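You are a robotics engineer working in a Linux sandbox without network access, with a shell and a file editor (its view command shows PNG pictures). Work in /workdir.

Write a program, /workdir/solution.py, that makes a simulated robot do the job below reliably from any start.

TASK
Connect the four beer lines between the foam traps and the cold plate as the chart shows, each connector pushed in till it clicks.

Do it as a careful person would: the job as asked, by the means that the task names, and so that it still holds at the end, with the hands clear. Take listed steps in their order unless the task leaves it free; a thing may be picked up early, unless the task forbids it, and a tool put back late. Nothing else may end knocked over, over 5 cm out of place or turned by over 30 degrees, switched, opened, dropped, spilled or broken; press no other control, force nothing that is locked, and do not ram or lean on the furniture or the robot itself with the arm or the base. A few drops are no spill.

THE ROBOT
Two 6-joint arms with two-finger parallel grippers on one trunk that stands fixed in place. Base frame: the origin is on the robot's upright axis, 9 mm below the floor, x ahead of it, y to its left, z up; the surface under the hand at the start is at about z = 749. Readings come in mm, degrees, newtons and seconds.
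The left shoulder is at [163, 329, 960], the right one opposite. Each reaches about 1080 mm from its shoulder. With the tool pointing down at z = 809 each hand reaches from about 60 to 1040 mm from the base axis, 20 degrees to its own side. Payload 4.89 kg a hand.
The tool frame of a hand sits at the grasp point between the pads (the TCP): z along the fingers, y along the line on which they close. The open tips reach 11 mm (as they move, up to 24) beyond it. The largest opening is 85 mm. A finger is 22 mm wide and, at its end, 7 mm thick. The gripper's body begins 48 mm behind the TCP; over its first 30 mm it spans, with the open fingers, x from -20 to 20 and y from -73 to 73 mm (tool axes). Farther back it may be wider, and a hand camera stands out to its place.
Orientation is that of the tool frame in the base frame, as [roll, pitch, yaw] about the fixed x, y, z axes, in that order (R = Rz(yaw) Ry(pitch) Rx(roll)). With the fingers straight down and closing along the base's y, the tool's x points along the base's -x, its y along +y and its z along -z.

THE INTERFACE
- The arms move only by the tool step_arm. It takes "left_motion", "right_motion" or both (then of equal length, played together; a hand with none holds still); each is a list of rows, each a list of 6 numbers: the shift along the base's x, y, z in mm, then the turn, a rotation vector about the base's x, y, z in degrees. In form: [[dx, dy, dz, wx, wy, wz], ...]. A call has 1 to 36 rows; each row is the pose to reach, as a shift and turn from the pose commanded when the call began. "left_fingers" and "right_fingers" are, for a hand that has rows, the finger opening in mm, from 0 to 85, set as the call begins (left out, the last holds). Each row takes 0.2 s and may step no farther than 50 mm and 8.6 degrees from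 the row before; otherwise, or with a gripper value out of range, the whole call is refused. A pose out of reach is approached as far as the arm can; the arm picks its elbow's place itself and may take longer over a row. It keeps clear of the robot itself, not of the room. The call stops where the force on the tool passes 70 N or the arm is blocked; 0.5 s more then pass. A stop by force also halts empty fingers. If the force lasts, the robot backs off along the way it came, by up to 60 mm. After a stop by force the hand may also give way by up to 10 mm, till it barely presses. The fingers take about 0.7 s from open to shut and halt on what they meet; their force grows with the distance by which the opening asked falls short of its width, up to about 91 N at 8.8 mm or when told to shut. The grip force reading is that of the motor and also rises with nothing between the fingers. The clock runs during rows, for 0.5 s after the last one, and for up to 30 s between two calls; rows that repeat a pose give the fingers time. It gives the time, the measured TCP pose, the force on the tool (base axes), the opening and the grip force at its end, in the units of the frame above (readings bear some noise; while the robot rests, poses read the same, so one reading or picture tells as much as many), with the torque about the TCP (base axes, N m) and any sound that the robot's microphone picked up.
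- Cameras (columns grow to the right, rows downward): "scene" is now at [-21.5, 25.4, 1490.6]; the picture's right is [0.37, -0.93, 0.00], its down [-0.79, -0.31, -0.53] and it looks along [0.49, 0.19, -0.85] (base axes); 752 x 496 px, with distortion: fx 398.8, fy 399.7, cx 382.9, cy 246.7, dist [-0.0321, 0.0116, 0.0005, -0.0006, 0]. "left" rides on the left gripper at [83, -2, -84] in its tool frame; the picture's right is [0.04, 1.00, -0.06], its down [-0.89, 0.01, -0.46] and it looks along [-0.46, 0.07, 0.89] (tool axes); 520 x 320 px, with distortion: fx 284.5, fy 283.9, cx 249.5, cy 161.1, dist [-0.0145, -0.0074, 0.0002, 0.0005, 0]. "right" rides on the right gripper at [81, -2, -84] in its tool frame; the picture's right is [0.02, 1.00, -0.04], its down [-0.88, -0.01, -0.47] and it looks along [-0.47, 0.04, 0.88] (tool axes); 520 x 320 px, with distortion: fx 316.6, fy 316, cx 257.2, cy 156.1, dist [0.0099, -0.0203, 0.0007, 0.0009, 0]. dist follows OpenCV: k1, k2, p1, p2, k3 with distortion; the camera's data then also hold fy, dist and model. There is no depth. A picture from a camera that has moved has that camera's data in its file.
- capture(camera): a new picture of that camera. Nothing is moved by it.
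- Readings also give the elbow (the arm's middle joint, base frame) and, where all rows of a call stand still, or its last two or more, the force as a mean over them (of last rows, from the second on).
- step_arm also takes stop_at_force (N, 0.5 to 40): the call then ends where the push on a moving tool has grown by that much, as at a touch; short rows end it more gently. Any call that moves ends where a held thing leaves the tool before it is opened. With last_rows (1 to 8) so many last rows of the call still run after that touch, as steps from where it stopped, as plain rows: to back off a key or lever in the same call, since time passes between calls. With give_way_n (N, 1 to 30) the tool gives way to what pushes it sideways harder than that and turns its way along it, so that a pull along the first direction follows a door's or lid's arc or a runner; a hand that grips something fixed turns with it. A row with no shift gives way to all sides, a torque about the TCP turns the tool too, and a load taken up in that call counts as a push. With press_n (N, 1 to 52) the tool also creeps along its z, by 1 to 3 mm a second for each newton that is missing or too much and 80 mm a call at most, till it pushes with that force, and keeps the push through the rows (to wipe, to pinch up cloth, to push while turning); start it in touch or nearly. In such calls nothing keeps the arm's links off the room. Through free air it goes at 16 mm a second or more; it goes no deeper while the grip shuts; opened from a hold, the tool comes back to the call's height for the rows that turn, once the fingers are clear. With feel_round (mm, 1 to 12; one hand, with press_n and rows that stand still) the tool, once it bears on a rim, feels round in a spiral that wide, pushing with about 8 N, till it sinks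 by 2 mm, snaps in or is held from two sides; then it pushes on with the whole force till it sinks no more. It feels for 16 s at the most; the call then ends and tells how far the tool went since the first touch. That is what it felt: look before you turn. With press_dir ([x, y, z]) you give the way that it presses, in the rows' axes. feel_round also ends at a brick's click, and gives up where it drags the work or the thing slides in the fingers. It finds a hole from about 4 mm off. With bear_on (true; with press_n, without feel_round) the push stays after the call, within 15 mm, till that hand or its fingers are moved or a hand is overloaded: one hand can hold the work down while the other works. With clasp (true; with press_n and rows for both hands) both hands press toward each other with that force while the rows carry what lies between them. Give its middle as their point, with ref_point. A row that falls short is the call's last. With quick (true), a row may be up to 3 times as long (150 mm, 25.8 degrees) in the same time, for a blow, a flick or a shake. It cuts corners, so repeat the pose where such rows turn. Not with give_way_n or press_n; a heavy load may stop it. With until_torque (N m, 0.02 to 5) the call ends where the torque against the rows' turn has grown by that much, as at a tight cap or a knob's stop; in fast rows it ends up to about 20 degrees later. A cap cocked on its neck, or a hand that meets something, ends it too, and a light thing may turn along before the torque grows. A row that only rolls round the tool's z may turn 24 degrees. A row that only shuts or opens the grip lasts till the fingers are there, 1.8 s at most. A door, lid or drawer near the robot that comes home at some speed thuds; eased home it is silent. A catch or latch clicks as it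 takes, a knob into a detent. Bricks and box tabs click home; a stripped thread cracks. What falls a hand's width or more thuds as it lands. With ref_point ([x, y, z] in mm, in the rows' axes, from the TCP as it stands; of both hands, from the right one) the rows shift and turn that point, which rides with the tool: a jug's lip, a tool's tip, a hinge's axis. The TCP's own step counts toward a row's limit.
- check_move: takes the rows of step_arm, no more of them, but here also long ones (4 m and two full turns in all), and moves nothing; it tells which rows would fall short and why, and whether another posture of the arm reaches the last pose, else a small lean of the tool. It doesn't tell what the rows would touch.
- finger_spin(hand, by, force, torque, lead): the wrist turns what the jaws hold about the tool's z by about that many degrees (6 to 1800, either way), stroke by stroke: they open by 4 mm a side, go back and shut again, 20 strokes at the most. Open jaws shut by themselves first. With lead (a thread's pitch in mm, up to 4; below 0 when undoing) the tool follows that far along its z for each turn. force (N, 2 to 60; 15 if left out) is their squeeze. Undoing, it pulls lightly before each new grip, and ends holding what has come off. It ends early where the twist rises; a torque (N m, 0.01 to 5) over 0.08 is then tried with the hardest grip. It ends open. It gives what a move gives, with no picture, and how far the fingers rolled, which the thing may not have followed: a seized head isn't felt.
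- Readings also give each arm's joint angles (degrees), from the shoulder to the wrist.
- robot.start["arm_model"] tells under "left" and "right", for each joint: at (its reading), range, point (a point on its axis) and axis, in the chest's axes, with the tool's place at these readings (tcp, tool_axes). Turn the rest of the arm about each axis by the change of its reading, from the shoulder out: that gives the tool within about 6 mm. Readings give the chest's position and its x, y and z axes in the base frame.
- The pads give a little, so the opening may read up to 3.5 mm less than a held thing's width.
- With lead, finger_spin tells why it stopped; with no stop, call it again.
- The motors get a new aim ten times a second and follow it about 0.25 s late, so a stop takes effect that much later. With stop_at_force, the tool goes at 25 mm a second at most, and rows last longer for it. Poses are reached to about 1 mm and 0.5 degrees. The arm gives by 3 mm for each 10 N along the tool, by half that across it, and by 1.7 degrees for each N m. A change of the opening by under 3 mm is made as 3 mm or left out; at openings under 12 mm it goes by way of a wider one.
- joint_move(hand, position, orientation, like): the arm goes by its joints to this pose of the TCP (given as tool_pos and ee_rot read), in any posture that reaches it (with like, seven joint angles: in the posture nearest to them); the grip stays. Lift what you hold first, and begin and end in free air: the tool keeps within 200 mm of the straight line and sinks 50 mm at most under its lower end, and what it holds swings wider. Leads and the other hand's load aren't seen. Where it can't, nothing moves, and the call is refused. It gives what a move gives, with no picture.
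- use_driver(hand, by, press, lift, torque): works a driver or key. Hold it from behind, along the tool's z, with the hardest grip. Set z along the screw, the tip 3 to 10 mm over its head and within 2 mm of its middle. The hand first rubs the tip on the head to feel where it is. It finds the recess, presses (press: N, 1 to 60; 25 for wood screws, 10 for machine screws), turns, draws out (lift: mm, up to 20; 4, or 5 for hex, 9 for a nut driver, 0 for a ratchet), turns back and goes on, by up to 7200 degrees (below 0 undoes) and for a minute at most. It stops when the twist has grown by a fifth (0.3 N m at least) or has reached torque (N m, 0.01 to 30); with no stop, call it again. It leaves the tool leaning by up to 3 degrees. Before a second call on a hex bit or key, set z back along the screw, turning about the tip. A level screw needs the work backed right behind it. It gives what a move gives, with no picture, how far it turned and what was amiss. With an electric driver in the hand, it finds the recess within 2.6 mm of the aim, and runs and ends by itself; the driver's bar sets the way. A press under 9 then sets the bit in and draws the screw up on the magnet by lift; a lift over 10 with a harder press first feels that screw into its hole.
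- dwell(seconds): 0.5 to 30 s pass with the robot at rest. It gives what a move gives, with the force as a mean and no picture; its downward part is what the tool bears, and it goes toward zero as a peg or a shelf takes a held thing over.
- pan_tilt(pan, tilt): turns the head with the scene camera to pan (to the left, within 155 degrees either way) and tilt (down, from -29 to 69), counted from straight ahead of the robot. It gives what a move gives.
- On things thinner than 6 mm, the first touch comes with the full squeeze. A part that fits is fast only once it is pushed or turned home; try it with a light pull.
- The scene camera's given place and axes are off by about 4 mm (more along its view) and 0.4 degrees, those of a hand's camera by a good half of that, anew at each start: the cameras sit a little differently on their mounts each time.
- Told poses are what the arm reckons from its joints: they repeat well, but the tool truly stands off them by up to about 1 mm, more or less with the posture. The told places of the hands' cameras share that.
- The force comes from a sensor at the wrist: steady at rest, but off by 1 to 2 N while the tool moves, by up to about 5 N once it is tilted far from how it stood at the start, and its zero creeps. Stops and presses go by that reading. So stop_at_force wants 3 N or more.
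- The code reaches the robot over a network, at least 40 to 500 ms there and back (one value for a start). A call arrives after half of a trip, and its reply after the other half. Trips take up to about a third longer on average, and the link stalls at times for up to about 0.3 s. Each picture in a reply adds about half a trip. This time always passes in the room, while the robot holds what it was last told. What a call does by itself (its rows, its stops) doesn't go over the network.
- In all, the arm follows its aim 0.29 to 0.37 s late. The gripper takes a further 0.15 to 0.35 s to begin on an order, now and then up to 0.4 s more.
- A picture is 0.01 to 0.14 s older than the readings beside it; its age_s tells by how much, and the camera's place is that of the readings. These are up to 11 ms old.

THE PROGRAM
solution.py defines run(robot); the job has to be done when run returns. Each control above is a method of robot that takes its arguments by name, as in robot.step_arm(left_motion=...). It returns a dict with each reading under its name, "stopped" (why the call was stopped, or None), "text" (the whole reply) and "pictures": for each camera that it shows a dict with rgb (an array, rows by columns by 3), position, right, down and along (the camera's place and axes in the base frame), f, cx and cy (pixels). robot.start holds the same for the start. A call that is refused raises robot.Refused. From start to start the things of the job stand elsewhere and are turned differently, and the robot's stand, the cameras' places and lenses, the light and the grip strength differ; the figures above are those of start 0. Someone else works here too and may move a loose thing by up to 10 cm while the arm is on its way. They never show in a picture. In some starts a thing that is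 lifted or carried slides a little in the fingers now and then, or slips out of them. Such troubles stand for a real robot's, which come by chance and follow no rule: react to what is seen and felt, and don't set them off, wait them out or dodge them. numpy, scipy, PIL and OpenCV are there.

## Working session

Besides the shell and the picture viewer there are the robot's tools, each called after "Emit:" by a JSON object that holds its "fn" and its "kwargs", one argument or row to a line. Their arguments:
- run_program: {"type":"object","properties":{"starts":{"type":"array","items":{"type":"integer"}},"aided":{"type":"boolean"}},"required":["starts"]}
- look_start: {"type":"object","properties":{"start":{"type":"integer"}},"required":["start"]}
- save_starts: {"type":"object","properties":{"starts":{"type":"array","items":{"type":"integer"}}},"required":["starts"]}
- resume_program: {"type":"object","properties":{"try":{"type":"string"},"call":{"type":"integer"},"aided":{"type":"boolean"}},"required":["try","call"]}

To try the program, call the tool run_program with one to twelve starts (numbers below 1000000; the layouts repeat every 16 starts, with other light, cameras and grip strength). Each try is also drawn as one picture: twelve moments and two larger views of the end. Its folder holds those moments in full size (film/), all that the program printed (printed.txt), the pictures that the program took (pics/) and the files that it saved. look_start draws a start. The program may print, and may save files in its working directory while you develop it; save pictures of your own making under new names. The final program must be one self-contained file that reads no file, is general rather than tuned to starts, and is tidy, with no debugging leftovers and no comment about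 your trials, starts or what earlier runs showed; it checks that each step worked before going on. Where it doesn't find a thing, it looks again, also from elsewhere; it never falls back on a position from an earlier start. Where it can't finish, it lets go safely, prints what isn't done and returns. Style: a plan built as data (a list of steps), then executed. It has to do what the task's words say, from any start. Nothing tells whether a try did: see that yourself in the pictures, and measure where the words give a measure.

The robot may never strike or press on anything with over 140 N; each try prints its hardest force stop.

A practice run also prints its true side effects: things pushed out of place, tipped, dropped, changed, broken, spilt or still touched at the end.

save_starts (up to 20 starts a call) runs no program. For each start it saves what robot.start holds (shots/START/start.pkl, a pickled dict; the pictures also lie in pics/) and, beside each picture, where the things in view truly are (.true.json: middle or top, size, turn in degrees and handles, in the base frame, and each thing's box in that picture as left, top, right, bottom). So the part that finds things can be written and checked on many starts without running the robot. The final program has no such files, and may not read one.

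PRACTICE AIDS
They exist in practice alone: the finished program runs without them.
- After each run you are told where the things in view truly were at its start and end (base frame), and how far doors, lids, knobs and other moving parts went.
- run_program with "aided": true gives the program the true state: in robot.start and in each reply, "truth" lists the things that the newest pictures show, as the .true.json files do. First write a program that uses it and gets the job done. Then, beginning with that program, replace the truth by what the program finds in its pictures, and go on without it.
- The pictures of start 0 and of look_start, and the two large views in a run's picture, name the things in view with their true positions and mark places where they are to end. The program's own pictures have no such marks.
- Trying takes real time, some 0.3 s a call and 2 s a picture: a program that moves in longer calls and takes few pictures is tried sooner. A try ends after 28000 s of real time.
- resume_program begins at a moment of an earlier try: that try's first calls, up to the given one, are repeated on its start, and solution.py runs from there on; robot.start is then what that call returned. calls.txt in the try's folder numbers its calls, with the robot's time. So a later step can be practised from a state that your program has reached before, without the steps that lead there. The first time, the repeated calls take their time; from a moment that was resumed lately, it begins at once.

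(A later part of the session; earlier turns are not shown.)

```bash
cd /workdir && cat src/70_job.py
```

```text
# ----------------------------------------------------------------------------------------- job

ROUNDS = 36
PIXEL_ERROR = 0.6
# While the sockets are hidden: shifts of the left and the right hand, and the head's pan and tilt.
RIG_SEARCH = (([0, 0, 150], [0, 0, 150], None), ([0, 0, 0], [0, -220, 0], None),
              ([0, 0, 0], [0, 0, 0], (15, 48)), ([60, -60, 100], [0, 0, 0], (30, 55)),
              ([0, 0, 0], [-60, -100, 80], (-5, 45)))
# Views of a row of sockets (yaw, roll, distance) and of the chart (left, distance, yaw).
ROW_VIEWS = ((0, 0, 300), (40, 0, 300), (-40, 0, 300), (0, 25, 320), (0, -25, 320), (0, 0, 220),
             (25, 15, 280), (-25, 15, 280), (20, 0, 250), (-20, 0, 250), (0, 10, 350))
CHART_VIEWS = ((-70, 430, 0), (-70, 520, 0), (-30, 470, 20), (-110, 380, 10))
# Shifts (inward, left) of the view from above, for when a line does not show.
TABLE_VIEWS = ((0, 0), (-30, -40), (40, -20), (0, -70))


@dataclass(eq=False)
class Step:
    words: str
    action: object
    arguments: tuple = ()


def execute(steps):
    for step in steps:
        print('STEP', step.words)  #DBG
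        try:
            step.action(*step.arguments)
        except Trouble as trouble:
            raise Trouble(f"could not {step.words}: {trouble}") from None


class Job:
    def __init__(self, robot):
        self.robot, self.arms = robot, Arms(robot)
        self.rig = self.planner = self.top = None
        self.lines, self.held, self.table_chroma = {}, {}, {}

    def use_rig(self, traps, plate):
        self.rig = Rig(traps, plate)
        self.planner = Planner(self.arms, self.rig)

    def partner(self, end):
        return next(other for other in self.lines[end.colour] if other is not end)

    # moving about

    def make_room(self, hand, path):
        other = OTHER[hand]
        if not all(self.planner.hands_apart({**self.arms.aim, hand: pose}) for pose in path):
            if other in self.held:
                raise Trouble("the other hand is in the way")
            self.travel(other, self.planner.aside(other), 85, alone=True)

    def route(self, hand, goal, gap, alone=False):
        """A way to the goal that the arm can follow. The other hand steps aside if it has to."""
        for path in itertools.islice(self.planner.ways(hand, goal, gap), 0, 40, 8):
            if not alone:
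                self.make_room(hand, path)
            if self.arms.can_follow(hand, path):
                return path
        raise Trouble(f"the {hand} hand finds no free way")

    def travel(self, hand, goal, gap, alone=False):
        """Take an empty hand to a pose through free air; its fingers open only on arrival."""
        narrow = min(gap, round(self.arms.gap(hand)))
        if abs(self.planner.swing(goal) - self.planner.swing(self.arms.aim[hand])) > 165:
            self.travel(hand, self.planner.overview(hand), narrow, alone)
        stopped = self.arms.go(hand, *self.route(hand, goal, narrow, alone), fingers=narrow)
        if not stopped and self.arms.lag(hand) > 8:
            stopped = self.arms.go(hand, *[goal] * 5)
        if stopped or self.arms.lag(hand) > 8:
            self.arms.aim[hand] = self.arms.pose(hand)
            raise Trouble(f"the {hand} hand did not arrive ({stopped})")
        if gap > narrow + 3:
            self.arms.set_fingers(hand, gap)

    def park(self, shift=(0.0, 0.0)):
        for hand in HANDS:
            goal = self.planner.overview(hand, shift)
            if np.abs(self.arms.aim[hand].row_to(goal)).max() > 3 or self.arms.gap(hand) < 80:
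                self.travel(hand, goal, 85)

    def rise(self, hand, gap):
        """Let go and draw the fingers up, opening wider. If a line hangs on, give it slack."""
        self.held.pop(hand, None)
        self.arms.set_fingers(hand, gap)
        clear = self.arms.aim[hand].drawn_back(18)
        up = max(125 - self.rig.frame.local(clear.position)[2], 0) * UP
        for opening in (42, 60, 85):
            self.arms.go(hand, clear, step=20)
            if all(self.planner.fits(hand, pose, opening) for pose in (clear, clear.shifted(up))):
                gap = opening
            if not self.arms.go(hand, clear.shifted(up), fingers=gap, step=20, stop_at_force=8):
                return
            print('  hooked', self.arms.force(hand))  #DBG
            slack = clear.shifted(20 * ahead(heading_of(self.arms.force(hand))))
            if self.planner.fits(hand, slack, gap):
                clear = slack

    # looking

    def find_rig(self):
        height = TABLE_GUESS + SOCKET_HEIGHT
        pair = find_row_pair(View(self.robot.start["pictures"]["scene"]), height)
        for left, right, head in RIG_SEARCH:
            if pair is None:
                self.arms.move({hand: [self.arms.aim[hand].shifted(shift)]
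                                for hand, shift in zip(HANDS, (left, right))})
                if head:
                    self.robot.pan_tilt(pan=head[0], tilt=head[1])
                pair = find_row_pair(self.arms.look("scene"), height)
        if pair is None:
            raise Trouble("no two rows of four sockets are in sight")
        self.use_rig(*pair)
        self.arms.move({hand: [self.planner.overview(hand)] for hand in HANDS})

    def measure_row(self, hand):
        """Fit the sockets' places, and the camera's seat on the hand, to several views."""
        row, sightings, error = self.rig.rows[hand], [], np.inf
        for number, (yaw, roll, distance) in enumerate(ROW_VIEWS):
            if number > 5 and len(sightings) >= 20 and error <= PIXEL_ERROR:
                break
            axes = tool_axes(row.heading + yaw, LEAN, roll)
            poses = [self.arms.viewpoint(hand, row.point(0, left, 0), axes, distance, 29)
                     for left in (0, -50, 50, -100)]
            try:
                pose = next(pose for pose in poses if self.planner.fits(hand, pose, 20, 12.0))
                self.travel(hand, pose, 20)
            except (StopIteration, Trouble):
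                continue
            view = self.arms.look(hand)
            rows = [row] if len(sightings) >= 7 else find_rows(view, row.middle[2])
            seen = next((r for r in rows if np.linalg.norm(r.middle - row.middle) < 35), None)
            if seen:
                pixels = enumerate(socket_pixel(view, seen, socket) for socket in seen.sockets)
                sightings += [(view, k, pixel) for k, pixel in pixels if pixel is not None]
            if len(sightings) >= 7:
                row, self.arms.correction[hand], error = fit_row(sightings, row)
        print(hand, number, len(sightings), row.middle, round(row.heading, 1), round(row.pitch, 2), round(error, 2))  #DBG
        if len(sightings) < 10 or error > PIXEL_ERROR:
            raise Trouble("the views of the sockets do not agree")
        self.use_rig(*{**self.rig.rows, hand: row}.values())
        self.travel(hand, self.planner.overview(hand), 85)

    def chart_views(self):
        frame = self.rig.frame
        for left, distance, yaw in CHART_VIEWS:
            for lean in (22, 30, 40):
                pose = self.arms.viewpoint("right", frame.point(CHART_SETBACK, left, 130),
                                           tool_axes(frame.heading + yaw, lean), distance, 22)
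                if (self.planner.fits("right", pose, 85, 12.0)
                        and self.arms.can_follow("right", [pose])):
                    self.travel("right", pose, 85)
                    yield self.arms.look("right")
                    break
            self.travel("right", self.planner.aside("right"), 85)
            yield self.arms.look("scene")

    def learn_chart(self):
        readings = (read_chart(view, self.rig.frame) for view in self.chart_views())
        chart = next(filter(None, readings), None)
        if chart is None:
            raise Trouble("no view shows its eight dots")
        self.lines = {colour: [End(colour, hand, socket) for hand, socket in zip(HANDS, sockets)]
                      for colour, sockets in chart.items()}
        print(chart)  #DBG

    def fingers(self):
        return [self.arms.pose(hand).to_base(finger_points(self.arms.gap(hand), side))
                for hand in HANDS for side in (-1, 1)]

    def draw(self, top, camera, view):
        self.table_chroma[camera] = top.add(view, self.rig.outlines() + self.fingers(),
                                            self.table_chroma.get(camera))

    def check_plugs(self, hand, view):
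        for end in itertools.chain(*self.lines.values()):
            mouth = Row(self.rig.socket(end.hand, end.socket), self.rig.frame.heading)
            if end.hand == hand and end.plugged and looks_empty(view, mouth, self.fingers()):
                print(f"Trying again: {end} has come out")
                end.plugged, end.half_in = False, True
                del self.rig.plugs[hand, end.socket]

    def survey(self, shift):
        """Look down with both hands: check what is plugged in and find the ends that are loose."""
        self.park(shift)
        self.top = TopView(self.rig.frame, *WORK_AREA, 2.0)
        for hand in HANDS:
            view = self.arms.look(hand)
            self.draw(self.top, hand, view)
            self.check_plugs(hand, view)
        for ends in self.lines.values():
            if not all(end.plugged for end in ends):
                self.find_ends(ends)

    def plugged_piece(self, end):
        centre = self.rig.socket(end.hand, end.socket) - BARREL_LENGTH / 2 * self.rig.frame.inward
        return Piece(end.colour, np.r_[centre[:2], self.rig.table + BARREL_RADIUS],
                     self.rig.frame.heading, 1.0)

    def loose_connectors(self, top, colour):
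        home = [self.plugged_piece(end).centre for end in self.lines[colour] if end.plugged]
        return [piece for piece in top.barrels[colour][:4]
                if all(np.linalg.norm(piece.centre - place) > 30 for place in home)]

    def find_ends(self, ends):
        """Begin at a plugged end or the clearest barrel; its tube leads to the other end."""
        loose = [end for end in ends if not end.plugged]
        seen = [(piece, self.top.follow(piece))
                for piece in self.loose_connectors(self.top, ends[0].colour)]
        seen = sorted((pair for pair in seen if len(pair[1]) >= 3),
                      key=lambda pair: -pair[0].score - len(pair[1]) / 50)
        if len(loose) == 1:
            found, tube = [], self.top.follow(self.plugged_piece(self.partner(loose[0])))
        else:
            found, seen, tube = seen[:1], seen[1:], seen[0][1] if seen else []
        if tube:
            rest = TUBE_LENGTH - len(tube) * TUBE_STEP + 70
            seen = [pair for pair in seen
                    if np.linalg.norm(pair[0].centre - tube[-1].centre) < rest]
        if len(tube) > 10:
            seen.append((None, [replace(bit, heading=bit.heading + 180) for bit in tube[:8:-1]]))
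        found += seen[:1]
        found.sort(key=lambda pair: -self.rig.frame.local((pair[0] or pair[1][0]).centre)[1])
        if len(found) < len(loose):
            found = [(None, [])] * len(loose)
        for end, (connector, tube) in zip(loose, found):
            end.connector, end.tube = connector, tube
            print(' ', end.colour, end.hand, connector and (self.rig.frame.local(connector.centre), round(wrap(connector.heading - self.rig.frame.heading)), round(float(connector.score), 2)), len(tube))  #DBG

    def see_piece(self, grip):
        """The piece as the hand sees it from above its grip, and the map round it.

        The fingers may hide or shade it, so they are moved away if it does not show.
        """
        hand, middle = grip.hand, self.rig.frame.local(grip.piece.centre)[:2]
        for back, gap in ((0, 36), (25, 85), (90, 85)):
            pose = grip.hover.drawn_back(back)
            if self.planner.fits(hand, pose, gap):
                self.travel(hand, pose, gap)
                top = TopView(self.rig.frame, middle - 140, middle + 140, 1.0)
                self.draw(top, hand, self.arms.look(hand))
                if grip.piece.radius == TUBE_RADIUS:
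                    piece = top.tube_near(grip.piece)
                else:
                    piece = min(self.loose_connectors(top, grip.end.colour), default=None,
                                key=lambda piece: np.linalg.norm(piece.centre - grip.piece.centre))
                    grip.end.connector = piece
                if piece:
                    return piece, top
                print('  not seen', back)  #DBG
        raise Trouble("it is not there")

    def look_closely(self, grip):
        """Hover over a grip, see how the end lies now, and give the grip that suits that."""
        for _ in range(3):
            piece, top = self.see_piece(grip)
            better = self.planner.best_grip(grip.end, piece, top, grip.firm, [grip.hand])
            print('  close', piece and (piece.centre, (piece.centre - grip.piece.centre), round(wrap(piece.heading - grip.piece.heading)), round(float(piece.score), 2)), better and (better.lean, better.gap, round(better.cost, 1)), TRUTH(grip.end.colour))  #DBG
            if not better:
                raise Trouble("there is no room for the fingers")
            if (np.linalg.norm(piece.centre - grip.piece.centre) < 15
                    and np.linalg.norm(turn_between(grip.pose.axes, better.pose.axes)) < 20):
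                if self.arms.gap(grip.hand) > 40:
                    self.arms.set_fingers(grip.hand, 36)
                return better
            grip = better
        raise Trouble("it is somewhere else at each look")

    # handling

    def take(self, grip):
        try:
            grip = self.look_closely(grip)
            self.close_on(grip)
        except Trouble:
            grip.end.misses.append((grip.piece.centre, grip.firm))
            raise

    def land(self, grip):
        """Lower the open fingers round the piece. Gives how far above their place they stop."""
        self.arms.settle(grip.hand, grip.near, 0.8)
        touched = self.arms.go(grip.hand, grip.pose, step=3, stop_at_force=7)
        pose = self.arms.pose(grip.hand)
        if touched:
            self.arms.go(grip.hand, pose.shifted(UP))
        return pose.position[2] - grip.pose.position[2]

    def close_on(self, grip):
        arms, hand, piece = self.arms, grip.hand, grip.piece
        arms.go(hand, grip.hover.toward(grip.near, 0.4), grip.near, fingers=grip.gap, step=20)
        short = self.land(grip)
        if short > 2.5 and grip.gap > 2 * piece.radius + 8:
            grip = replace(grip, gap=2 * piece.radius + 5)
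            arms.go(hand, grip.near, fingers=grip.gap, step=5)
            short = self.land(grip)
        if short < (2.5 if grip.firm else 10):
            arms.set_fingers(hand, 3.5 if piece.radius == TUBE_RADIUS else 10.5 * grip.by_the_tips)
            arms.go(hand, arms.aim[hand])
        gap, pose = arms.gap(hand), arms.pose(hand)
        print('  took', round(short, 1), gap, arms.force(hand), np.array(grip.pose.row_to(pose)))  #DBG
        loose_gaps = max(piece.radius - 0.3, EMPTY_GAP + 0.2), 2 * piece.radius + 3
        least, most = BARREL_GAPS if grip.firm else loose_gaps
        if not least < gap < most:
            self.rise(hand, grip.gap)
            raise Trouble(f"the fingers stand {gap:.0f} mm apart, {short:.0f} mm above their place")
        across = unit(pose.axes[:, 1] * [1, 1, 0])
        centre = piece.centre - across * pose.to_tool(piece.centre)[1] / (across @ pose.axes[:, 1])
        if grip.firm:
            centre[2] = self.rig.table + gap / 2
            arms.go(hand, pose.shifted(2 * UP))
        self.held[hand] = replace(grip, pose=pose, piece=replace(piece, centre=centre))

    def take_from_socket(self, end):
        """Feel for a connector that may sit loose in its socket, and draw it out to begin anew."""
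        hand, piece, inward = end.hand, self.plugged_piece(end), self.rig.frame.inward
        end.half_in = False
        pose = grip_pose(piece, (-3, 0), piece.heading, 16, 0)
        grip = Grip(end, hand, piece, firm=True, lean=16, gap=28, pose=pose, cost=0)
        mouth = self.mouth(grip)
        self.travel(hand, mouth.shifted(9 * inward).drawn_back(50), grip.gap)
        self.arms.go(hand, mouth.shifted(9 * inward), step=5, stop_at_force=7)
        self.arms.set_fingers(hand, 0)
        self.held[hand] = grip
        self.check_grips()
        self.arms.go(hand, mouth.shifted(-12 * inward), step=3)

    def check_grips(self):
        for hand, grip in list(self.held.items()):
            gap = self.arms.gap(hand)
            if gap < (BARREL_GAPS[0] if grip.firm else EMPTY_GAP):
                raise Trouble(f"{grip.end} has slipped; the fingers are {gap:.0f} mm apart")

    def haul(self, paths):
        """Move hands that hold a line. Go on after a jolt, but stop if the line keeps pulling."""
        rows = self.arms.rows(paths, 25)
        for _ in range(3):
            stopped = self.arms.move(rows, stop_at_force=16)
            self.check_grips()
            if not stopped:
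                return
            print('  jolt', [self.arms.force(hand) for hand in paths])  #DBG
            if any(np.linalg.norm(self.arms.force(hand)) > 4 for hand in paths):
                break
            rows = self.arms.still_ahead(rows)
        raise Trouble("the line does not come along")

    def lift(self, hands, height):
        """Draw held ends back from under whatever lies on their pins, and raise them."""
        paths = {}
        for hand in hands:
            grip, pose = self.held[hand], self.arms.aim[hand]
            up = max(grip.pose.position[2] + height - pose.position[2], 0.0) * UP
            for back in (14 * (up[2] > height - 5), 0):
                paths[hand] = [pose.shifted(share * up - back * ahead(grip.piece.heading))
                               for share in (0.25, 1.0)]
                if all(self.planner.fits(hand, pose, 16) for pose in paths[hand]):
                    break
        self.haul(paths)

    def slide_out(self, hand):
        """Draw a barrel a short way with the finger tips. It counts as a miss if it stays put."""
        grip = self.held[hand]
        grip.end.misses.append((grip.piece.centre, False))
        for length in (32, 24, 16, 8):
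            goal = grip.pose.shifted(length * unit(grip.slant) + UP)
            if self.planner.fits(hand, goal, grip.gap):
                self.arms.go(hand, goal, step=5, stop_at_force=8)
                break
        self.rise(hand, grip.gap)

    def loop(self, colour):
        return self.rig.loop(*(end.socket for end in self.lines[colour]))

    def lay_down(self, hand):
        """Lift the held end clear, trail it onto a free part of the table and let go."""
        grip, other = self.held[hand], self.partner(self.held[hand].end)
        far_end = self.plugged_piece(other) if other.plugged else other.outermost or grip.piece
        if OTHER[hand] in self.held:
            far_end = replace(far_end, centre=self.arms.aim[OTHER[hand]].position)
        loops = np.vstack([self.loop(colour) for colour in COLOURS if colour != other.colour])
        tied = other.plugged or OTHER[hand] in self.held
        places = self.planner.resting_poses(grip, self.top, far_end, tied, loops)
        height, trail = 55 + 0.8 * grip.lead, 0.6 * grip.lead
        # Trailing a hanging end out pushes the far end back, which must not go over the edge.
        if not tied and self.rig.frame.local(far_end.centre)[0] < BRINK + trail:
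            height, trail = min(height, 100), 0
        self.lift([hand], height)
        for pose, way in itertools.islice(places, 0, 40, 5):
            try:
                path = self.route(hand, pose.shifted(height * UP + trail * way), 16)
            except Trouble:
                continue
            print('  lay', self.rig.frame.local(pose.position + grip.lead * way), np.array(grip.pose.row_to(pose)))  #DBG
            self.haul({hand: path})
            self.arms.go(hand, pose.shifted(0.7 * UP), step=5, stop_at_force=8)
            self.rise(hand, grip.gap)
            grip.end.moved_clear = True
            grip.end.connector = Piece(other.colour, pose.position + grip.lead * way,
                                       heading_of(way), 0.0)
            return
        raise Trouble("there is no free place for it")

    def move_clear(self, hand):
        if self.held[hand].by_the_tips:
            self.slide_out(hand)
        else:
            self.lay_down(hand)

    def carry(self):
        """Lift the held ends and turn them toward their sockets."""
        self.lift(list(self.held), CARRY_HEIGHT)
        goals = {hand: self.planner.standby(self.mouth(grip)) for hand, grip in self.held.items()}
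        left = self.rig.frame.left
        while len(goals) == 2 and not self.planner.hands_apart(
                {"left": goals["left"], "right": goals["right"].shifted(40 * left)}):
            goals["right"] = goals["right"].shifted(-15 * left)
        self.haul({hand: self.route(hand, goal, 16, alone=len(goals) == 2)
                   for hand, goal in goals.items()})

    def mouth(self, grip):
        pose = self.planner.mouth(grip)
        if pose is None:
            raise Trouble("the socket is out of reach with this grip")
        return pose

    def plug(self, hand):
        grip, mouth = self.held[hand], self.mouth(self.held[hand])
        self.haul({hand: [self.planner.standby(mouth), mouth.shifted(-9 * self.rig.frame.inward)]})
        insertion = Insertion(self.planner, grip, mouth)
        try:
            execute([Step("feel for the socket", insertion.find_socket),
                     Step("ease the pin in", insertion.ease_in),
                     Step("push till it clicks", insertion.push_home),
                     Step("try it with a light pull", insertion.pull)])
        except Trouble:
            insertion.withdraw()
            grip.end.half_in = not insertion.holds_barrel()
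            raise
        self.rise(hand, 28)
        grip.end.plugged = True
        self.rig.add_plug(hand, grip.end.socket)
        self.travel(hand, self.planner.overview(hand), 85, alone=True)

    def free_hands(self):
        """Lay down whatever is held, or failing that lower it where it is, and let go."""
        for hand in list(self.held):
            moved = np.linalg.norm(self.arms.pose(hand).position - self.held[hand].pose.position)
            if self.arms.gap(hand) < EMPTY_GAP or moved < 4:
                self.rise(hand, self.held[hand].gap)
            else:
                self.held[hand].firm = False
        for hand in list(self.held):
            try:
                self.lay_down(hand)
            except Trouble:
                if hand in self.held and self.arms.gap(hand) > EMPTY_GAP:
                    pose = self.arms.aim[hand]
                    drop = pose.position[2] - self.held[hand].pose.position[2] - 2
                    self.arms.go(hand, pose.shifted(-drop * UP), step=4, stop_at_force=6)
                self.rise(hand, 28)

    def give_up(self):
        with contextlib.suppress(Trouble):
            self.free_hands()
            if self.planner:
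                self.park()

    # deciding

    def in_the_way(self, ends):
        """The loose connectors of other lines that this line's loop would cover."""
        loop = self.loop(ends[0].colour)
        return [end for end in self.loose_ends() if end not in ends and end.connector
                and np.linalg.norm(loop - end.connector.centre, axis=1).min() < 27]

    def line_cost(self, loose):
        """A line that is half done goes first, then those that lie on top or nearer the blocks."""
        tube = np.array([piece.centre for end in loose for piece in end.tube])
        above = {end.colour for end in self.loose_ends()} - {loose[0].colour}
        covered = sum(self.top.at(self.top.paint[name], tube).sum() for name in above) / len(loose)
        return (min(covered, 4) - self.rig.frame.local(tube)[:, 0].mean() / 25
                + 2 * sum(len(end.misses) for end in loose) - 10 * (len(loose) == 1))

    def by_the_face(self, end):
        return self.rig.frame.local(end.outermost.centre)[0] > -60

    def first_to_move(self, end):
        """Moving one end may push the other off the table, so an end at the brink comes first."""
        other = self.partner(end)
        if other.connector and not other.plugged and len(other.misses) < 2:
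            if self.rig.frame.local(other.connector.centre)[0] < BRINK:
                return other
        return end

    def line_plan(self, ends):
        """The cost and the steps of the next thing to do for a line, or None if there is none."""
        loose = [end for end in ends if not end.plugged]
        for end in loose:
            if end.half_in:
                return -np.inf, [Step(f"take {end} from its socket", self.take_from_socket, (end,)),
                                 Step(f"push home {end}", self.plug, (end.hand,))]
        if not loose or not all(end.tube for end in loose):
            return None
        grips = [self.planner.firm_grip(end, self.top) for end in loose]
        awkward = [end for end, grip in zip(loose, grips) if not grip]
        covered = [end for end in self.in_the_way(ends) if not end.moved_clear and not end.misses]
        shifts = [self.planner.any_grip(self.first_to_move(end), self.top)
                  for end in awkward or covered]
        cost = (self.line_cost(loose) + sum(grip.cost / 2 for grip in grips + shifts if grip)
                + 4 * len(awkward) + 12 * shifts.count(None))
        if any(shifts) and any(map(self.by_the_face, awkward)):
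            cost -= 12
        else:
            cost += 7 * len(self.in_the_way(ends))
        print('  plan', ends[0].colour, round(cost, 1), [g and (g.lean, round(g.cost, 1)) for g in grips], [g and (g.end.colour, g.hand, g.piece.radius, g.lean, round(g.cost, 1)) for g in shifts])  #DBG
        if any(shifts):
            grip = min(filter(None, shifts), key=lambda grip: grip.cost)
            return cost, [Step(f"take {grip.end}", self.take, (grip,)),
                          Step(f"lay {grip.end} in the clear", self.move_clear, (grip.hand,))]
        grips = [grip for grip in grips if grip]
        if len(grips) == 2 and not self.planner.hands_apart({g.hand: g.pose for g in grips}):
            grips = grips[:1]
        steps = [Step(f"take {grip.end}", self.take, (grip,)) for grip in grips]
        steps += [Step(f"carry the {ends[0].colour} line to its sockets", self.carry)]
        steps += [Step(f"push home {grip.end}", self.plug, (grip.hand,)) for grip in grips]
        return (cost, steps) if grips else None

    def loose_ends(self):
        return [end for ends in self.lines.values() for end in ends if not end.plugged]

    def connect_lines(self):
        """Look, carry out the cheapest plan, and look again, till no end is loose."""
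        shifts = itertools.cycle(TABLE_VIEWS)
        shift = next(shifts)
        for _ in range(ROUNDS):
            try:
                self.survey(shift)
                if not self.loose_ends():
                    return
                plans = list(filter(None, map(self.line_plan, self.lines.values())))
                if plans:
                    execute(min(plans, key=lambda plan: plan[0])[1])
                else:
                    shift = next(shifts)
            except Trouble as trouble:
                print(f"Trying again: {trouble}")
                self.free_hands()
        raise Trouble("there were too many tries")


def run(robot):
    job = Job(robot)
    plan = [Step("find the foam traps and the cold plate", job.find_rig),
            Step("measure the foam traps' sockets", job.measure_row, ("left",)),
            Step("measure the cold plate's sockets", job.measure_row, ("right",)),
            Step("read the chart", job.learn_chart),
            Step("connect the lines", job.connect_lines)]
    try:
        execute(plan)
        print("All four lines are connected as the chart shows.")
    except Trouble as trouble:
        job.give_up()
        left_over = ", ".join(map(str, job.loose_ends())) if job.lines else "all four lines"
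        print(f"Stopped: {trouble}. Not connected: {left_over}.")
```

```bash
cd /workdir && cat src/60_grips.py src/65_insertion.py
```

```text
# --------------------------------------------------------------------------------------- grips

LEAN = 11.0
CARRY_HEIGHT = 75.0
# How the fingers may straddle a piece: the room to spare, the shift sideways, and the cost.
OPENINGS = ((14, 0, 0.0), (10, 0, 0.2), (6, 0, 0.6), (7, 3, 1.3), (7, -3, 1.3))
# Steps aside (inward, left, up) at the beginning and at the end of a way, the shortest first.
DETOURS = list(itertools.product((0, -35, -80, 40), (0, -70), (0, 45, 100, 170)))
DETOUR_PAIRS = sorted(itertools.product(DETOURS, repeat=2),
                      key=lambda pair: np.linalg.norm(pair, axis=1).sum())


@dataclass(eq=False)
class End:
    """One end of a line: its hand and socket, how it was last seen, and where grips failed."""
    colour: str
    hand: str
    socket: int
    plugged: bool = False
    half_in: bool = False
    moved_clear: bool = False
    connector: Piece = None
    tube: list = field(default_factory=list)
    misses: list = field(default_factory=list)

    def __str__(self):
        return f"the {self.colour} line's connector for {SOCKET_NAMES[self.hand][self.socket]}"

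    @property
    def outermost(self):
        """The barrel, else the bit of tube nearest to it, or None if neither was seen."""
        return self.connector or next(iter(self.tube), None)

    def missed(self, piece, firm):
        return sum(firm == was_firm and np.linalg.norm(piece.centre - place) < 12
                   for place, was_firm in self.misses)


@dataclass(eq=False)
class Grip:
    """A way to take a piece. Only a firm one, square on the barrel, will do for plugging in."""
    end: End
    hand: str
    piece: Piece
    firm: bool
    lean: float
    gap: float
    pose: Pose
    cost: float

    @property
    def near(self):
        return self.pose.drawn_back(16)

    @property
    def hover(self):
        return self.pose.drawn_back(80).shifted(25 * UP)

    @property
    def slant(self):
        """The level way in which the hand leans sideways, as long as the sine of that angle."""
        across = self.pose.axes[:, 1]
        return -across[2] * unit(across * [1, 1, 0])

    @property
    def by_the_tips(self):
        """Leaning so far, the upper finger hardly reaches the middle of what lies on the table."""
        return np.linalg.norm(self.slant) > 0.45

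    @property
    def lead(self):
        """How much of the line hangs between the fingers and the barrel."""
        if self.piece.radius > TUBE_RADIUS:
            return 0.0
        lead = np.linalg.norm(self.end.outermost.centre - self.piece.centre)
        if not self.end.connector:
            lead += max(TUBE_LENGTH - (len(self.end.tube) + 9) * TUBE_STEP, 25)
        return min(lead, 130.0)

    @property
    def tip(self):
        """The tip of the connector's pin, in the tool frame."""
        return self.pose.to_tool(self.piece.point(BARREL_LENGTH / 2 + PIN_LENGTH))


def grip_pose(piece, offset, heading, lean, roll):
    """The pose that has the piece between the pads, with the finger tips just off the table."""
    axes = tool_axes(heading, lean, roll)
    tips = box_points((-11, -piece.radius - 7, tip_reach(0)), (11, piece.radius + 7, tip_reach(0)))
    depth = (piece.radius + (tips @ axes[2]).min() - 0.7) / axes[2, 2]
    return pose_with(axes, [0, 0, depth], piece.point(*offset))


def landings(piece, top, firm):
    """Where the fingers can come down beside a piece: (cost, offset, opening, perched).

    Perched fingers stand on other tubes and reach only the upper half of a barrel.
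    """
    clutter = top.others(piece.colour) * top.seen
    loosely = not firm and piece.radius > TUBE_RADIUS
    bulky = top.wider_than(clutter, 13) + sum(top.pins.values()) - top.pins[piece.colour]
    for along in (-3, 11, -13, 28) if loosely else (-3,):
        radius = PIN_RADIUS if along > BARREL_LENGTH / 2 else piece.radius
        for room, across, cost in OPENINGS:
            a, b = np.meshgrid(np.arange(-12, 12.1), radius + np.arange(1.5, room / 2 + 7.5))
            under, beside = (piece.point(along + np.r_[a, a], across + np.r_[out, -out])
                             for out in (b, b + 4))
            area = top.at(clutter, under).sum()
            cost += abs(along) / 12 + min(top.at(clutter, beside).sum(), 90) / 60
            if area < 60:
                yield cost + area / 20, (along, across), 2 * radius + room, False
            elif loosely and radius > PIN_RADIUS and top.at(bulky, under).sum() < 30:
                yield cost + 3.0, (along, across), 2 * radius + room, True


class Planner:
    """Chooses poses that the arms reach and that keep clear of the blocks and the wall."""

    def __init__(self, arms, rig):
        self.arms, self.rig, self.frame = arms, rig, rig.frame

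    def fits(self, hand, pose, gap, margin=2.5):
        linkage, wall = self.arms.linkage[hand], WORK_AREA[1][1]
        if not linkage.reaches(pose):
            return False
        if self.frame.local(np.array(linkage.wrist(pose)))[:, 1].max() > wall - 76:
            return False
        points = pose.to_base(hand_points(gap))
        return (self.frame.local(points)[:, 1].max() < wall
                and self.rig.clearance(points) > margin)

    def leg_fits(self, hand, first, second, gap, margin=2.5):
        """The same for the straight way between two poses, but for its very beginning."""
        span = first.row_to(second)
        count = int(max(np.linalg.norm(span[:3]) / 16, np.linalg.norm(span[3:]) / 6) + 0.99)
        return all(self.fits(hand, first.toward(second, (k + 1) / count), gap, margin)
                   for k in range(count))

    def ways(self, hand, goal, gap):
        """Ways of three poses from where a hand is to a goal, the most direct first."""
        start = self.arms.aim[hand]

        def beside(pose, detour):
            return pose.shifted(self.frame.point(*detour) - self.frame.middle)

        @functools.lru_cache(maxsize=None)
        def leaves(detour):
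            return self.leg_fits(hand, start, beside(start, detour), gap)

        @functools.lru_cache(maxsize=None)
        def arrives(detour):
            return self.leg_fits(hand, goal, beside(goal, detour), gap)

        for out, back in DETOUR_PAIRS:
            path = [beside(start, out), beside(goal, back), goal]
            if leaves(out) and arrives(back) and self.leg_fits(hand, *path[:2], gap, 10.0):
                yield path

    def swing(self, pose):
        """How far a hand is turned to the left from facing the blocks."""
        return wrap(heading_of(pose.axes[:, 1]) - 90 - self.frame.heading)

    def hands_apart(self, poses):
        """Whether two poses, one for each hand, leave room between the grippers and wrists."""
        spines = []
        for hand, pose in poses.items():
            centre, forearm = self.arms.linkage[hand].wrist(pose)
            spines.append(np.vstack([np.linspace(pose.position, centre, 6), forearm,
                                     pose.to_base([50, 0, -90])]))
        return np.linalg.norm(spines[0][:, None] - spines[1], axis=2).min() > 165

    def overview(self, hand, shift=(0.0, 0.0)):
        """A pose from which a hand's camera sees its half of the table between open fingers."""
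        for lean, left in itertools.product((-17, -10, -3, 4, 12), (170, 145, 120)):
            target = self.frame.point(shift[0] - 150, SIDE[hand] * left + shift[1], 0)
            pose = self.arms.viewpoint(hand, target, tool_axes(self.frame.heading, lean), 410)
            if self.fits(hand, pose, 85):
                return pose
        raise Trouble(f"the {hand} hand cannot get above the lines")

    def aside(self, hand):
        """A pose in which a hand leaves the table to the other."""
        overview = self.overview(hand)
        for left, inward in itertools.product((230, 0), (0, -80, -160)):
            shift = inward * self.frame.inward + SIDE[hand] * left * self.frame.left
            pose = overview.shifted(shift + (0 if left else 180) * UP)
            if self.fits(hand, pose, 85):
                return pose
        return overview

    def mouth(self, grip):
        """The pose that has the held pin's tip at the mouth of its socket, or None."""
        socket, inward = self.rig.socket(grip.hand, grip.end.socket), self.frame.inward
        for roll in (0, 6, 12, -6, 18, -12, 24, 30):
            pose = pose_with(tool_axes(self.frame.heading, grip.lean, roll), grip.tip, socket)
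            poses = pose.shifted(-9 * inward), self.standby(pose), pose.shifted(PIN_LENGTH * inward)
            pushed = pose.shifted((PIN_LENGTH + 10) * inward)
            if (all(self.fits(grip.hand, p, 16, 0.0) for p in poses)
                    and self.arms.linkage[grip.hand].reaches(pushed)):
                return pose
        return None

    def standby(self, mouth):
        return mouth.shifted(-22 * self.frame.inward + 45 * UP)

    def best_grip(self, end, piece, top, firm, hands):
        """The cheapest grip on a piece that the hand can reach with room for its fingers."""
        if firm:
            stances = itertools.product(hands, (0,), (LEAN, 16, 21, 26, 31), (0, 6, -6, 11, -11))
        else:
            rolls = (0, 8, 16, 23, 30, 36) if piece.radius > TUBE_RADIUS else (0, 8, 16)
            stances = itertools.product(hands, (0, 180), (LEAN, 0, 22, -11, 33),
                                        sorted({side * roll for roll in rolls for side in (-1, 1)}))
        options = []
        for stance, landing in itertools.product(stances, landings(piece, top, firm)):
            (hand, back, lean, roll), (cost, offset, gap, perched) = stance, landing
            cost += abs(lean - LEAN) / 12 + abs(roll) / 8 + back / 180 + 5 * (hand != end.hand)
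            if not perched or (lean == 0 and abs(roll) < 10):
                options.append((cost, hand, piece.heading + back, lean, roll, offset, gap))
        for cost, hand, heading, lean, roll, offset, gap in sorted(options):
            pose = grip_pose(piece, offset, heading, lean, roll)
            grip = Grip(end, hand, piece, firm, lean, gap, pose, cost + 3 * end.missed(piece, firm))
            if (abs(wrap(heading - self.frame.heading)) <= 150
                    and self.fits(hand, grip.pose, gap) and self.fits(hand, grip.hover, 36)
                    and self.leg_fits(hand, grip.pose, grip.hover, gap)
                    and (not firm or self.mouth(grip))):
                return grip
        return None

    def firm_grip(self, end, top):
        if end.connector is None or end.missed(end.connector, True) > 1:
            return None
        return self.best_grip(end, end.connector, top, True, [end.hand])

    def any_grip(self, end, top, hands=HANDS):
        """A grip by which an end can be laid elsewhere: on its barrel, or on the tube near it."""
        pieces = [(0.0, end.connector)] if end.connector else []
        pieces += [(3.0 + k * TUBE_STEP / 30, piece) for k, piece in enumerate(end.tube[:40])
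                   if k % 2 == 0 and piece.score > 0.4]
        best = None
        for extra, piece in pieces:
            if best and best.cost <= extra:
                break
            grip = self.best_grip(end, piece, top, False, hands)
            if grip and (best is None or grip.cost + extra < best.cost):
                best = replace(grip, cost=grip.cost + extra)
        return best

    def resting_poses(self, grip, top, far_end, tied, loops):
        """Poses that lay a held end on bare table where a firm grip will fit, the best first.

        Unless it is tied, the line's far end is pushed or drawn along. The loops are where other
        lines will lie. Each pose comes with the way that the connector will point.
        """
        piece, hand, loops = grip.piece, grip.end.hand, cKDTree(loops)

        def exposure(points):
            inward, left, _ = self.frame.local(points).T
            outside = (abs(left - 15) - 270).clip(0) + 3 * (BRINK - inward).clip(0)
            return (outside + (42 - loops.query(points)[0]).clip(0)) / 6

        room = ndimage.distance_transform_edt(np.pad(top.others(piece.colour) < 0.5, 1))
        room = room[1:-1, 1:-1] * top.cell
        x, y, way = box_points((-215, -288, -30), (-47, 288, 135), (15, 49, 12)).T
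        centres = self.frame.point(x, SIDE[hand] * y, BARREL_RADIUS)
        headings = self.frame.heading + SIDE[hand] * way
        free = np.min([top.at(room, centres + along * ahead(headings)) + slack for along, slack
                       in ((-45, 16), (-25, 8), (-10, 0), (10, 0), (30, 8))], axis=0)
        places = centres - grip.lead * ahead(headings) + (piece.radius - BARREL_RADIUS) * UP
        turns, moves = wrap(headings - piece.heading), np.linalg.norm(places - piece.centre, axis=1)
        spans = np.linalg.norm(centres - far_end.centre, axis=1)
        costs = (moves / 60 + 3 * (moves < 20) + abs(turns) / 35 + abs(way - 90) / 90
                 + (36 - free).clip(0) / 5 + (200 - y).clip(0) / 60 + (-170 - x).clip(0) / 30
                 + exposure(centres))
        if tied:
            costs += (spans - TUBE_LENGTH + 50).clip(0) / 4
        else:
            span = np.linalg.norm(piece.point(grip.lead) - far_end.centre)
            pushes = 0.9 * (span - spans).clip(0) - (spans - max(span, TUBE_LENGTH)).clip(0)
            costs += exposure(far_end.point(pushes))
            costs += pushes.clip(0) / 60
            if any(self.frame.local(bit.centre)[0] < BRINK
                   for bit in grip.end.tube[12:] or grip.end.tube[-1:]):
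                costs += pushes.clip(0) / 8 - x / 50
        for k in np.argsort(costs)[:4000]:
            spin = turn(turns[k] * UP)
            pose = pose_with(spin @ grip.pose.axes, grip.pose.to_tool(piece.centre), places[k])
            laid = Piece(piece.colour, centres[k], headings[k], 1.0)
            if (abs(self.swing(grip.pose) + turns[k]) <= 155
                    and self.easy_to_take(hand, laid)
                    and self.fits(grip.hand, pose, grip.gap)
                    and self.fits(grip.hand, pose.shifted(100 * UP), grip.gap)):
                yield pose, ahead(headings[k])

    def easy_to_take(self, hand, connector):
        """Whether a firm grip fits even if the connector comes to lie a little off."""
        return any(all(self.fits(hand, pose.shifted(shift * self.frame.inward), 30)
                       for shift in (-10, 10))
                   for pose in (grip_pose(connector, (0, 0), connector.heading, 16, roll)
                                for roll in (6, -6)))


# ----------------------------------------------------------------------------------- insertion

# Where the hand tries the socket (up, left); a connector may sit tilted between the pads.
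SEARCH = ([(up, 0) for up in (0, -2, 2, -4, 4, -6)]
          + list(itertools.product((-1, 1, -3), (1.5, -1.5))) + [(6, 0), (-8, 0)]
          + list(itertools.product((3, -5, 5, -7), (1.5, -1.5))))
# How deep the pin is on the socket's chamfer, past it, and where the socket holds it up.
ON_CHAMFER, ENTERED, GUIDED = 0.9, 2.4, 6.0


class Insertion:
    """Puts a held connector into its socket by feel. At the mouth pose the pin just gets there."""

    def __init__(self, planner, grip, mouth):
        self.planner, self.arms, self.inward = planner, planner.arms, planner.frame.inward
        self.grip, self.hand, self.mouth = grip, grip.hand, mouth
        self.tip, self.sags = grip.tip, True
        self.tare = self.arms.force(self.hand), self.arms.torque(self.hand)
        self.arms.sounds.clear()

    def place(self, depth, up=0.0, left=0.0):
        across = self.mouth.axes[:, 1]
        return self.mouth.shifted(depth * self.inward + up * np.cross(self.inward, across)
                                  + left * across)

    def on_axis(self, depth):
        return self.place(depth).to_base(self.grip.tip)

    def depth(self):
        return (self.arms.pose(self.hand).to_base(self.tip) - self.on_axis(0)) @ self.inward

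    def holds_barrel(self):
        return BARREL_GAPS[0] < self.arms.gap(self.hand) < BARREL_GAPS[1]

    def shift(self, shift, **options):
        return self.arms.go(self.hand, self.arms.aim[self.hand].shifted(shift), **options)

    def press(self, wanted):
        """Push with about this force, and give way to what cants the pin in its socket."""
        force = self.arms.force(self.hand) - self.tare[0]
        lever = self.arms.pose(self.hand).position - self.on_axis(4)
        moment = 1000 * (self.arms.torque(self.hand) - self.tare[1]) + np.cross(lever, force)
        canting = np.cross(self.inward, moment) / (BARREL_LENGTH + PIN_LENGTH)
        along = force @ self.inward * self.inward
        sideways = np.clip((0.6 * canting + 0.3 * (force - along)) / STIFFNESS, -2, 2)
        self.shift((wanted * self.inward + along) / STIFFNESS + sideways, step=2.5)
        print('  push+', wanted, round(self.depth(), 1), self.arms.force(self.hand), self.arms.sounds)  #DBG

    def press_to(self, depth, forces):
        """Push with these forces in turn till the pin is this deep. Gives whether it got there."""
        for force in forces:
            if self.depth() < depth:
                self.press(force)
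        return self.depth() >= depth

    def press_till_click(self, forces):
        """Push harder and harder, unless the hand gets farther than the pin can."""
        limit = self.depth() + PIN_LENGTH - GUIDED
        for force in forces:
            if not self.arms.heard("snap") and self.depth() < limit:
                self.press(force)
        self.press(0)

    def withdraw(self, clear=8.0):
        back = max(self.depth() + clear, 0.0) * self.inward
        self.arms.go(self.hand, self.arms.pose(self.hand).shifted(-back), step=5)

    def touch(self, up, left):
        """Set the pin gently against whatever lies ahead of this place, and give its depth."""
        if not self.holds_barrel():
            raise Trouble("the barrel has slipped out of the fingers")
        start = self.place(min(self.depth(), -3.0), up, left)
        self.arms.go(self.hand, start)
        self.arms.settle(self.hand, start, 0.4)
        self.shift((10 - self.depth()) * self.inward, step=1.2, stop_at_force=4)
        self.press(12)
        print('  push', up, left, round(self.depth(), 1))  #DBG
        return self.depth()

    def find_socket(self):
        """Touch the socket's rim for its true depth, then try places till the pin sinks past it."""
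        self.mouth = self.place(self.touch(0, -8))
        for up, left in SEARCH:
            self.withdraw(3.0)
            if self.touch(up, left) > ON_CHAMFER and self.press_to(ENTERED, (12, 12)):
                self.tip = self.arms.pose(self.hand).to_tool(self.on_axis(self.depth()))
                self.sags = up >= 0
                return
        raise Trouble("the pin sinks in nowhere")

    def pitch(self, angle):
        """Lean the hand about the pin's tip, if there is room; a positive angle lowers the rear."""
        axes = turn(-angle * self.mouth.axes[:, 1]) @ self.mouth.axes
        pose = pose_with(axes, self.tip, self.on_axis(8))
        lowest = pose.to_base(hand_points(16))[:, 2].min() - self.planner.rig.table
        if lowest < 10 or not self.planner.fits(self.hand, pose, 16, 0.0):
            print('  no room', angle, lowest)  #DBG
            return False
        tip = self.arms.pose(self.hand).to_base(self.tip) + 2.5 * self.inward
        self.arms.go(self.hand, pose_with(axes, self.tip, tip), step=1.2)
        print('  steer', angle, round(self.depth(), 1), self.arms.force(self.hand))  #DBG
        return True

    def is_caught(self):
        """Whether the socket holds the pin against a nudge from the side."""
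        across = self.mouth.axes[:, 1]
        self.press(0)
        before = self.arms.force(self.hand)
        self.shift(2.5 * across)
        resistance = (before - self.arms.force(self.hand)) @ across
        print('  caught', round(resistance, 1))  #DBG
        self.shift(-2.5 * across)
        return resistance > 2.0

    def ease_in(self):
        """Slide the pin on till the socket guides it, levelling a barrel that sits tilted."""
        for angle in np.array([0, 6, 12, 18, 24, 30, 36, -6, -12]) * (1 if self.sags else -1):
            if (angle == 0 or self.pitch(angle)) and self.press_to(GUIDED, (16, 16, 20)):
                break
        else:
            raise Trouble(f"the pin sticks {self.depth():.0f} mm deep")
        if not self.is_caught():
            raise Trouble("the barrel slides back between the pads")
        home = pose_with(self.arms.aim[self.hand].axes, self.tip, self.on_axis(PIN_LENGTH + 2))
        if angle and not self.planner.fits(self.hand, home, 16, 0.0):
            self.change_grip(self.place(self.depth()), 0)

    def change_grip(self, pose, gap):
        self.arms.set_fingers(self.hand, 24)
        self.arms.go(self.hand, pose, step=5)
        self.arms.settle(self.hand, pose, 0.8)
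        self.arms.set_fingers(self.hand, gap)
        print('  gap', self.arms.gap(self.hand), self.arms.force(self.hand), round(self.depth(), 1))  #DBG

    def push_home(self):
        """Push by the barrel's sides. Where the pads slide, push on its rear face instead."""
        behind = pose_with(self.mouth.axes, [-11, 0, tip_reach(0) - 3],
                           self.on_axis(-PIN_LENGTH - BARREL_LENGTH))
        for _ in range(3):
            self.press_till_click((24, 32, 40, 46, 52, 52, 55) * self.holds_barrel())
            if self.arms.heard("snap") and self.holds_barrel():
                return
            self.change_grip(behind, 9.5)
            self.shift(18 * self.inward, step=1.7, stop_at_force=10)
            self.press_till_click((20, 30, 38, 45, 50, 55, 55, 60, 60))
            self.change_grip(self.place(GUIDED), 0)
            if not self.holds_barrel():
                raise Trouble("it has dropped out of the socket")
        if not self.arms.heard("snap"):
            raise Trouble("it does not click")

    def pull(self):
        """A connector that is home bears a light pull. Then it is pressed to its seat again."""
        home = self.depth()
        for force in (-3, -3):
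            self.press(force)
        print('  pull', round(self.depth(), 1), self.arms.force(self.hand), self.arms.sounds, self.depth() > home - 1.5)  #DBG
        if self.depth() < home - 1.5 or self.arms.heard("pop"):
            raise Trouble("it comes out again")
        for force in (15, 25, 25, 0):
            self.press(force)
```

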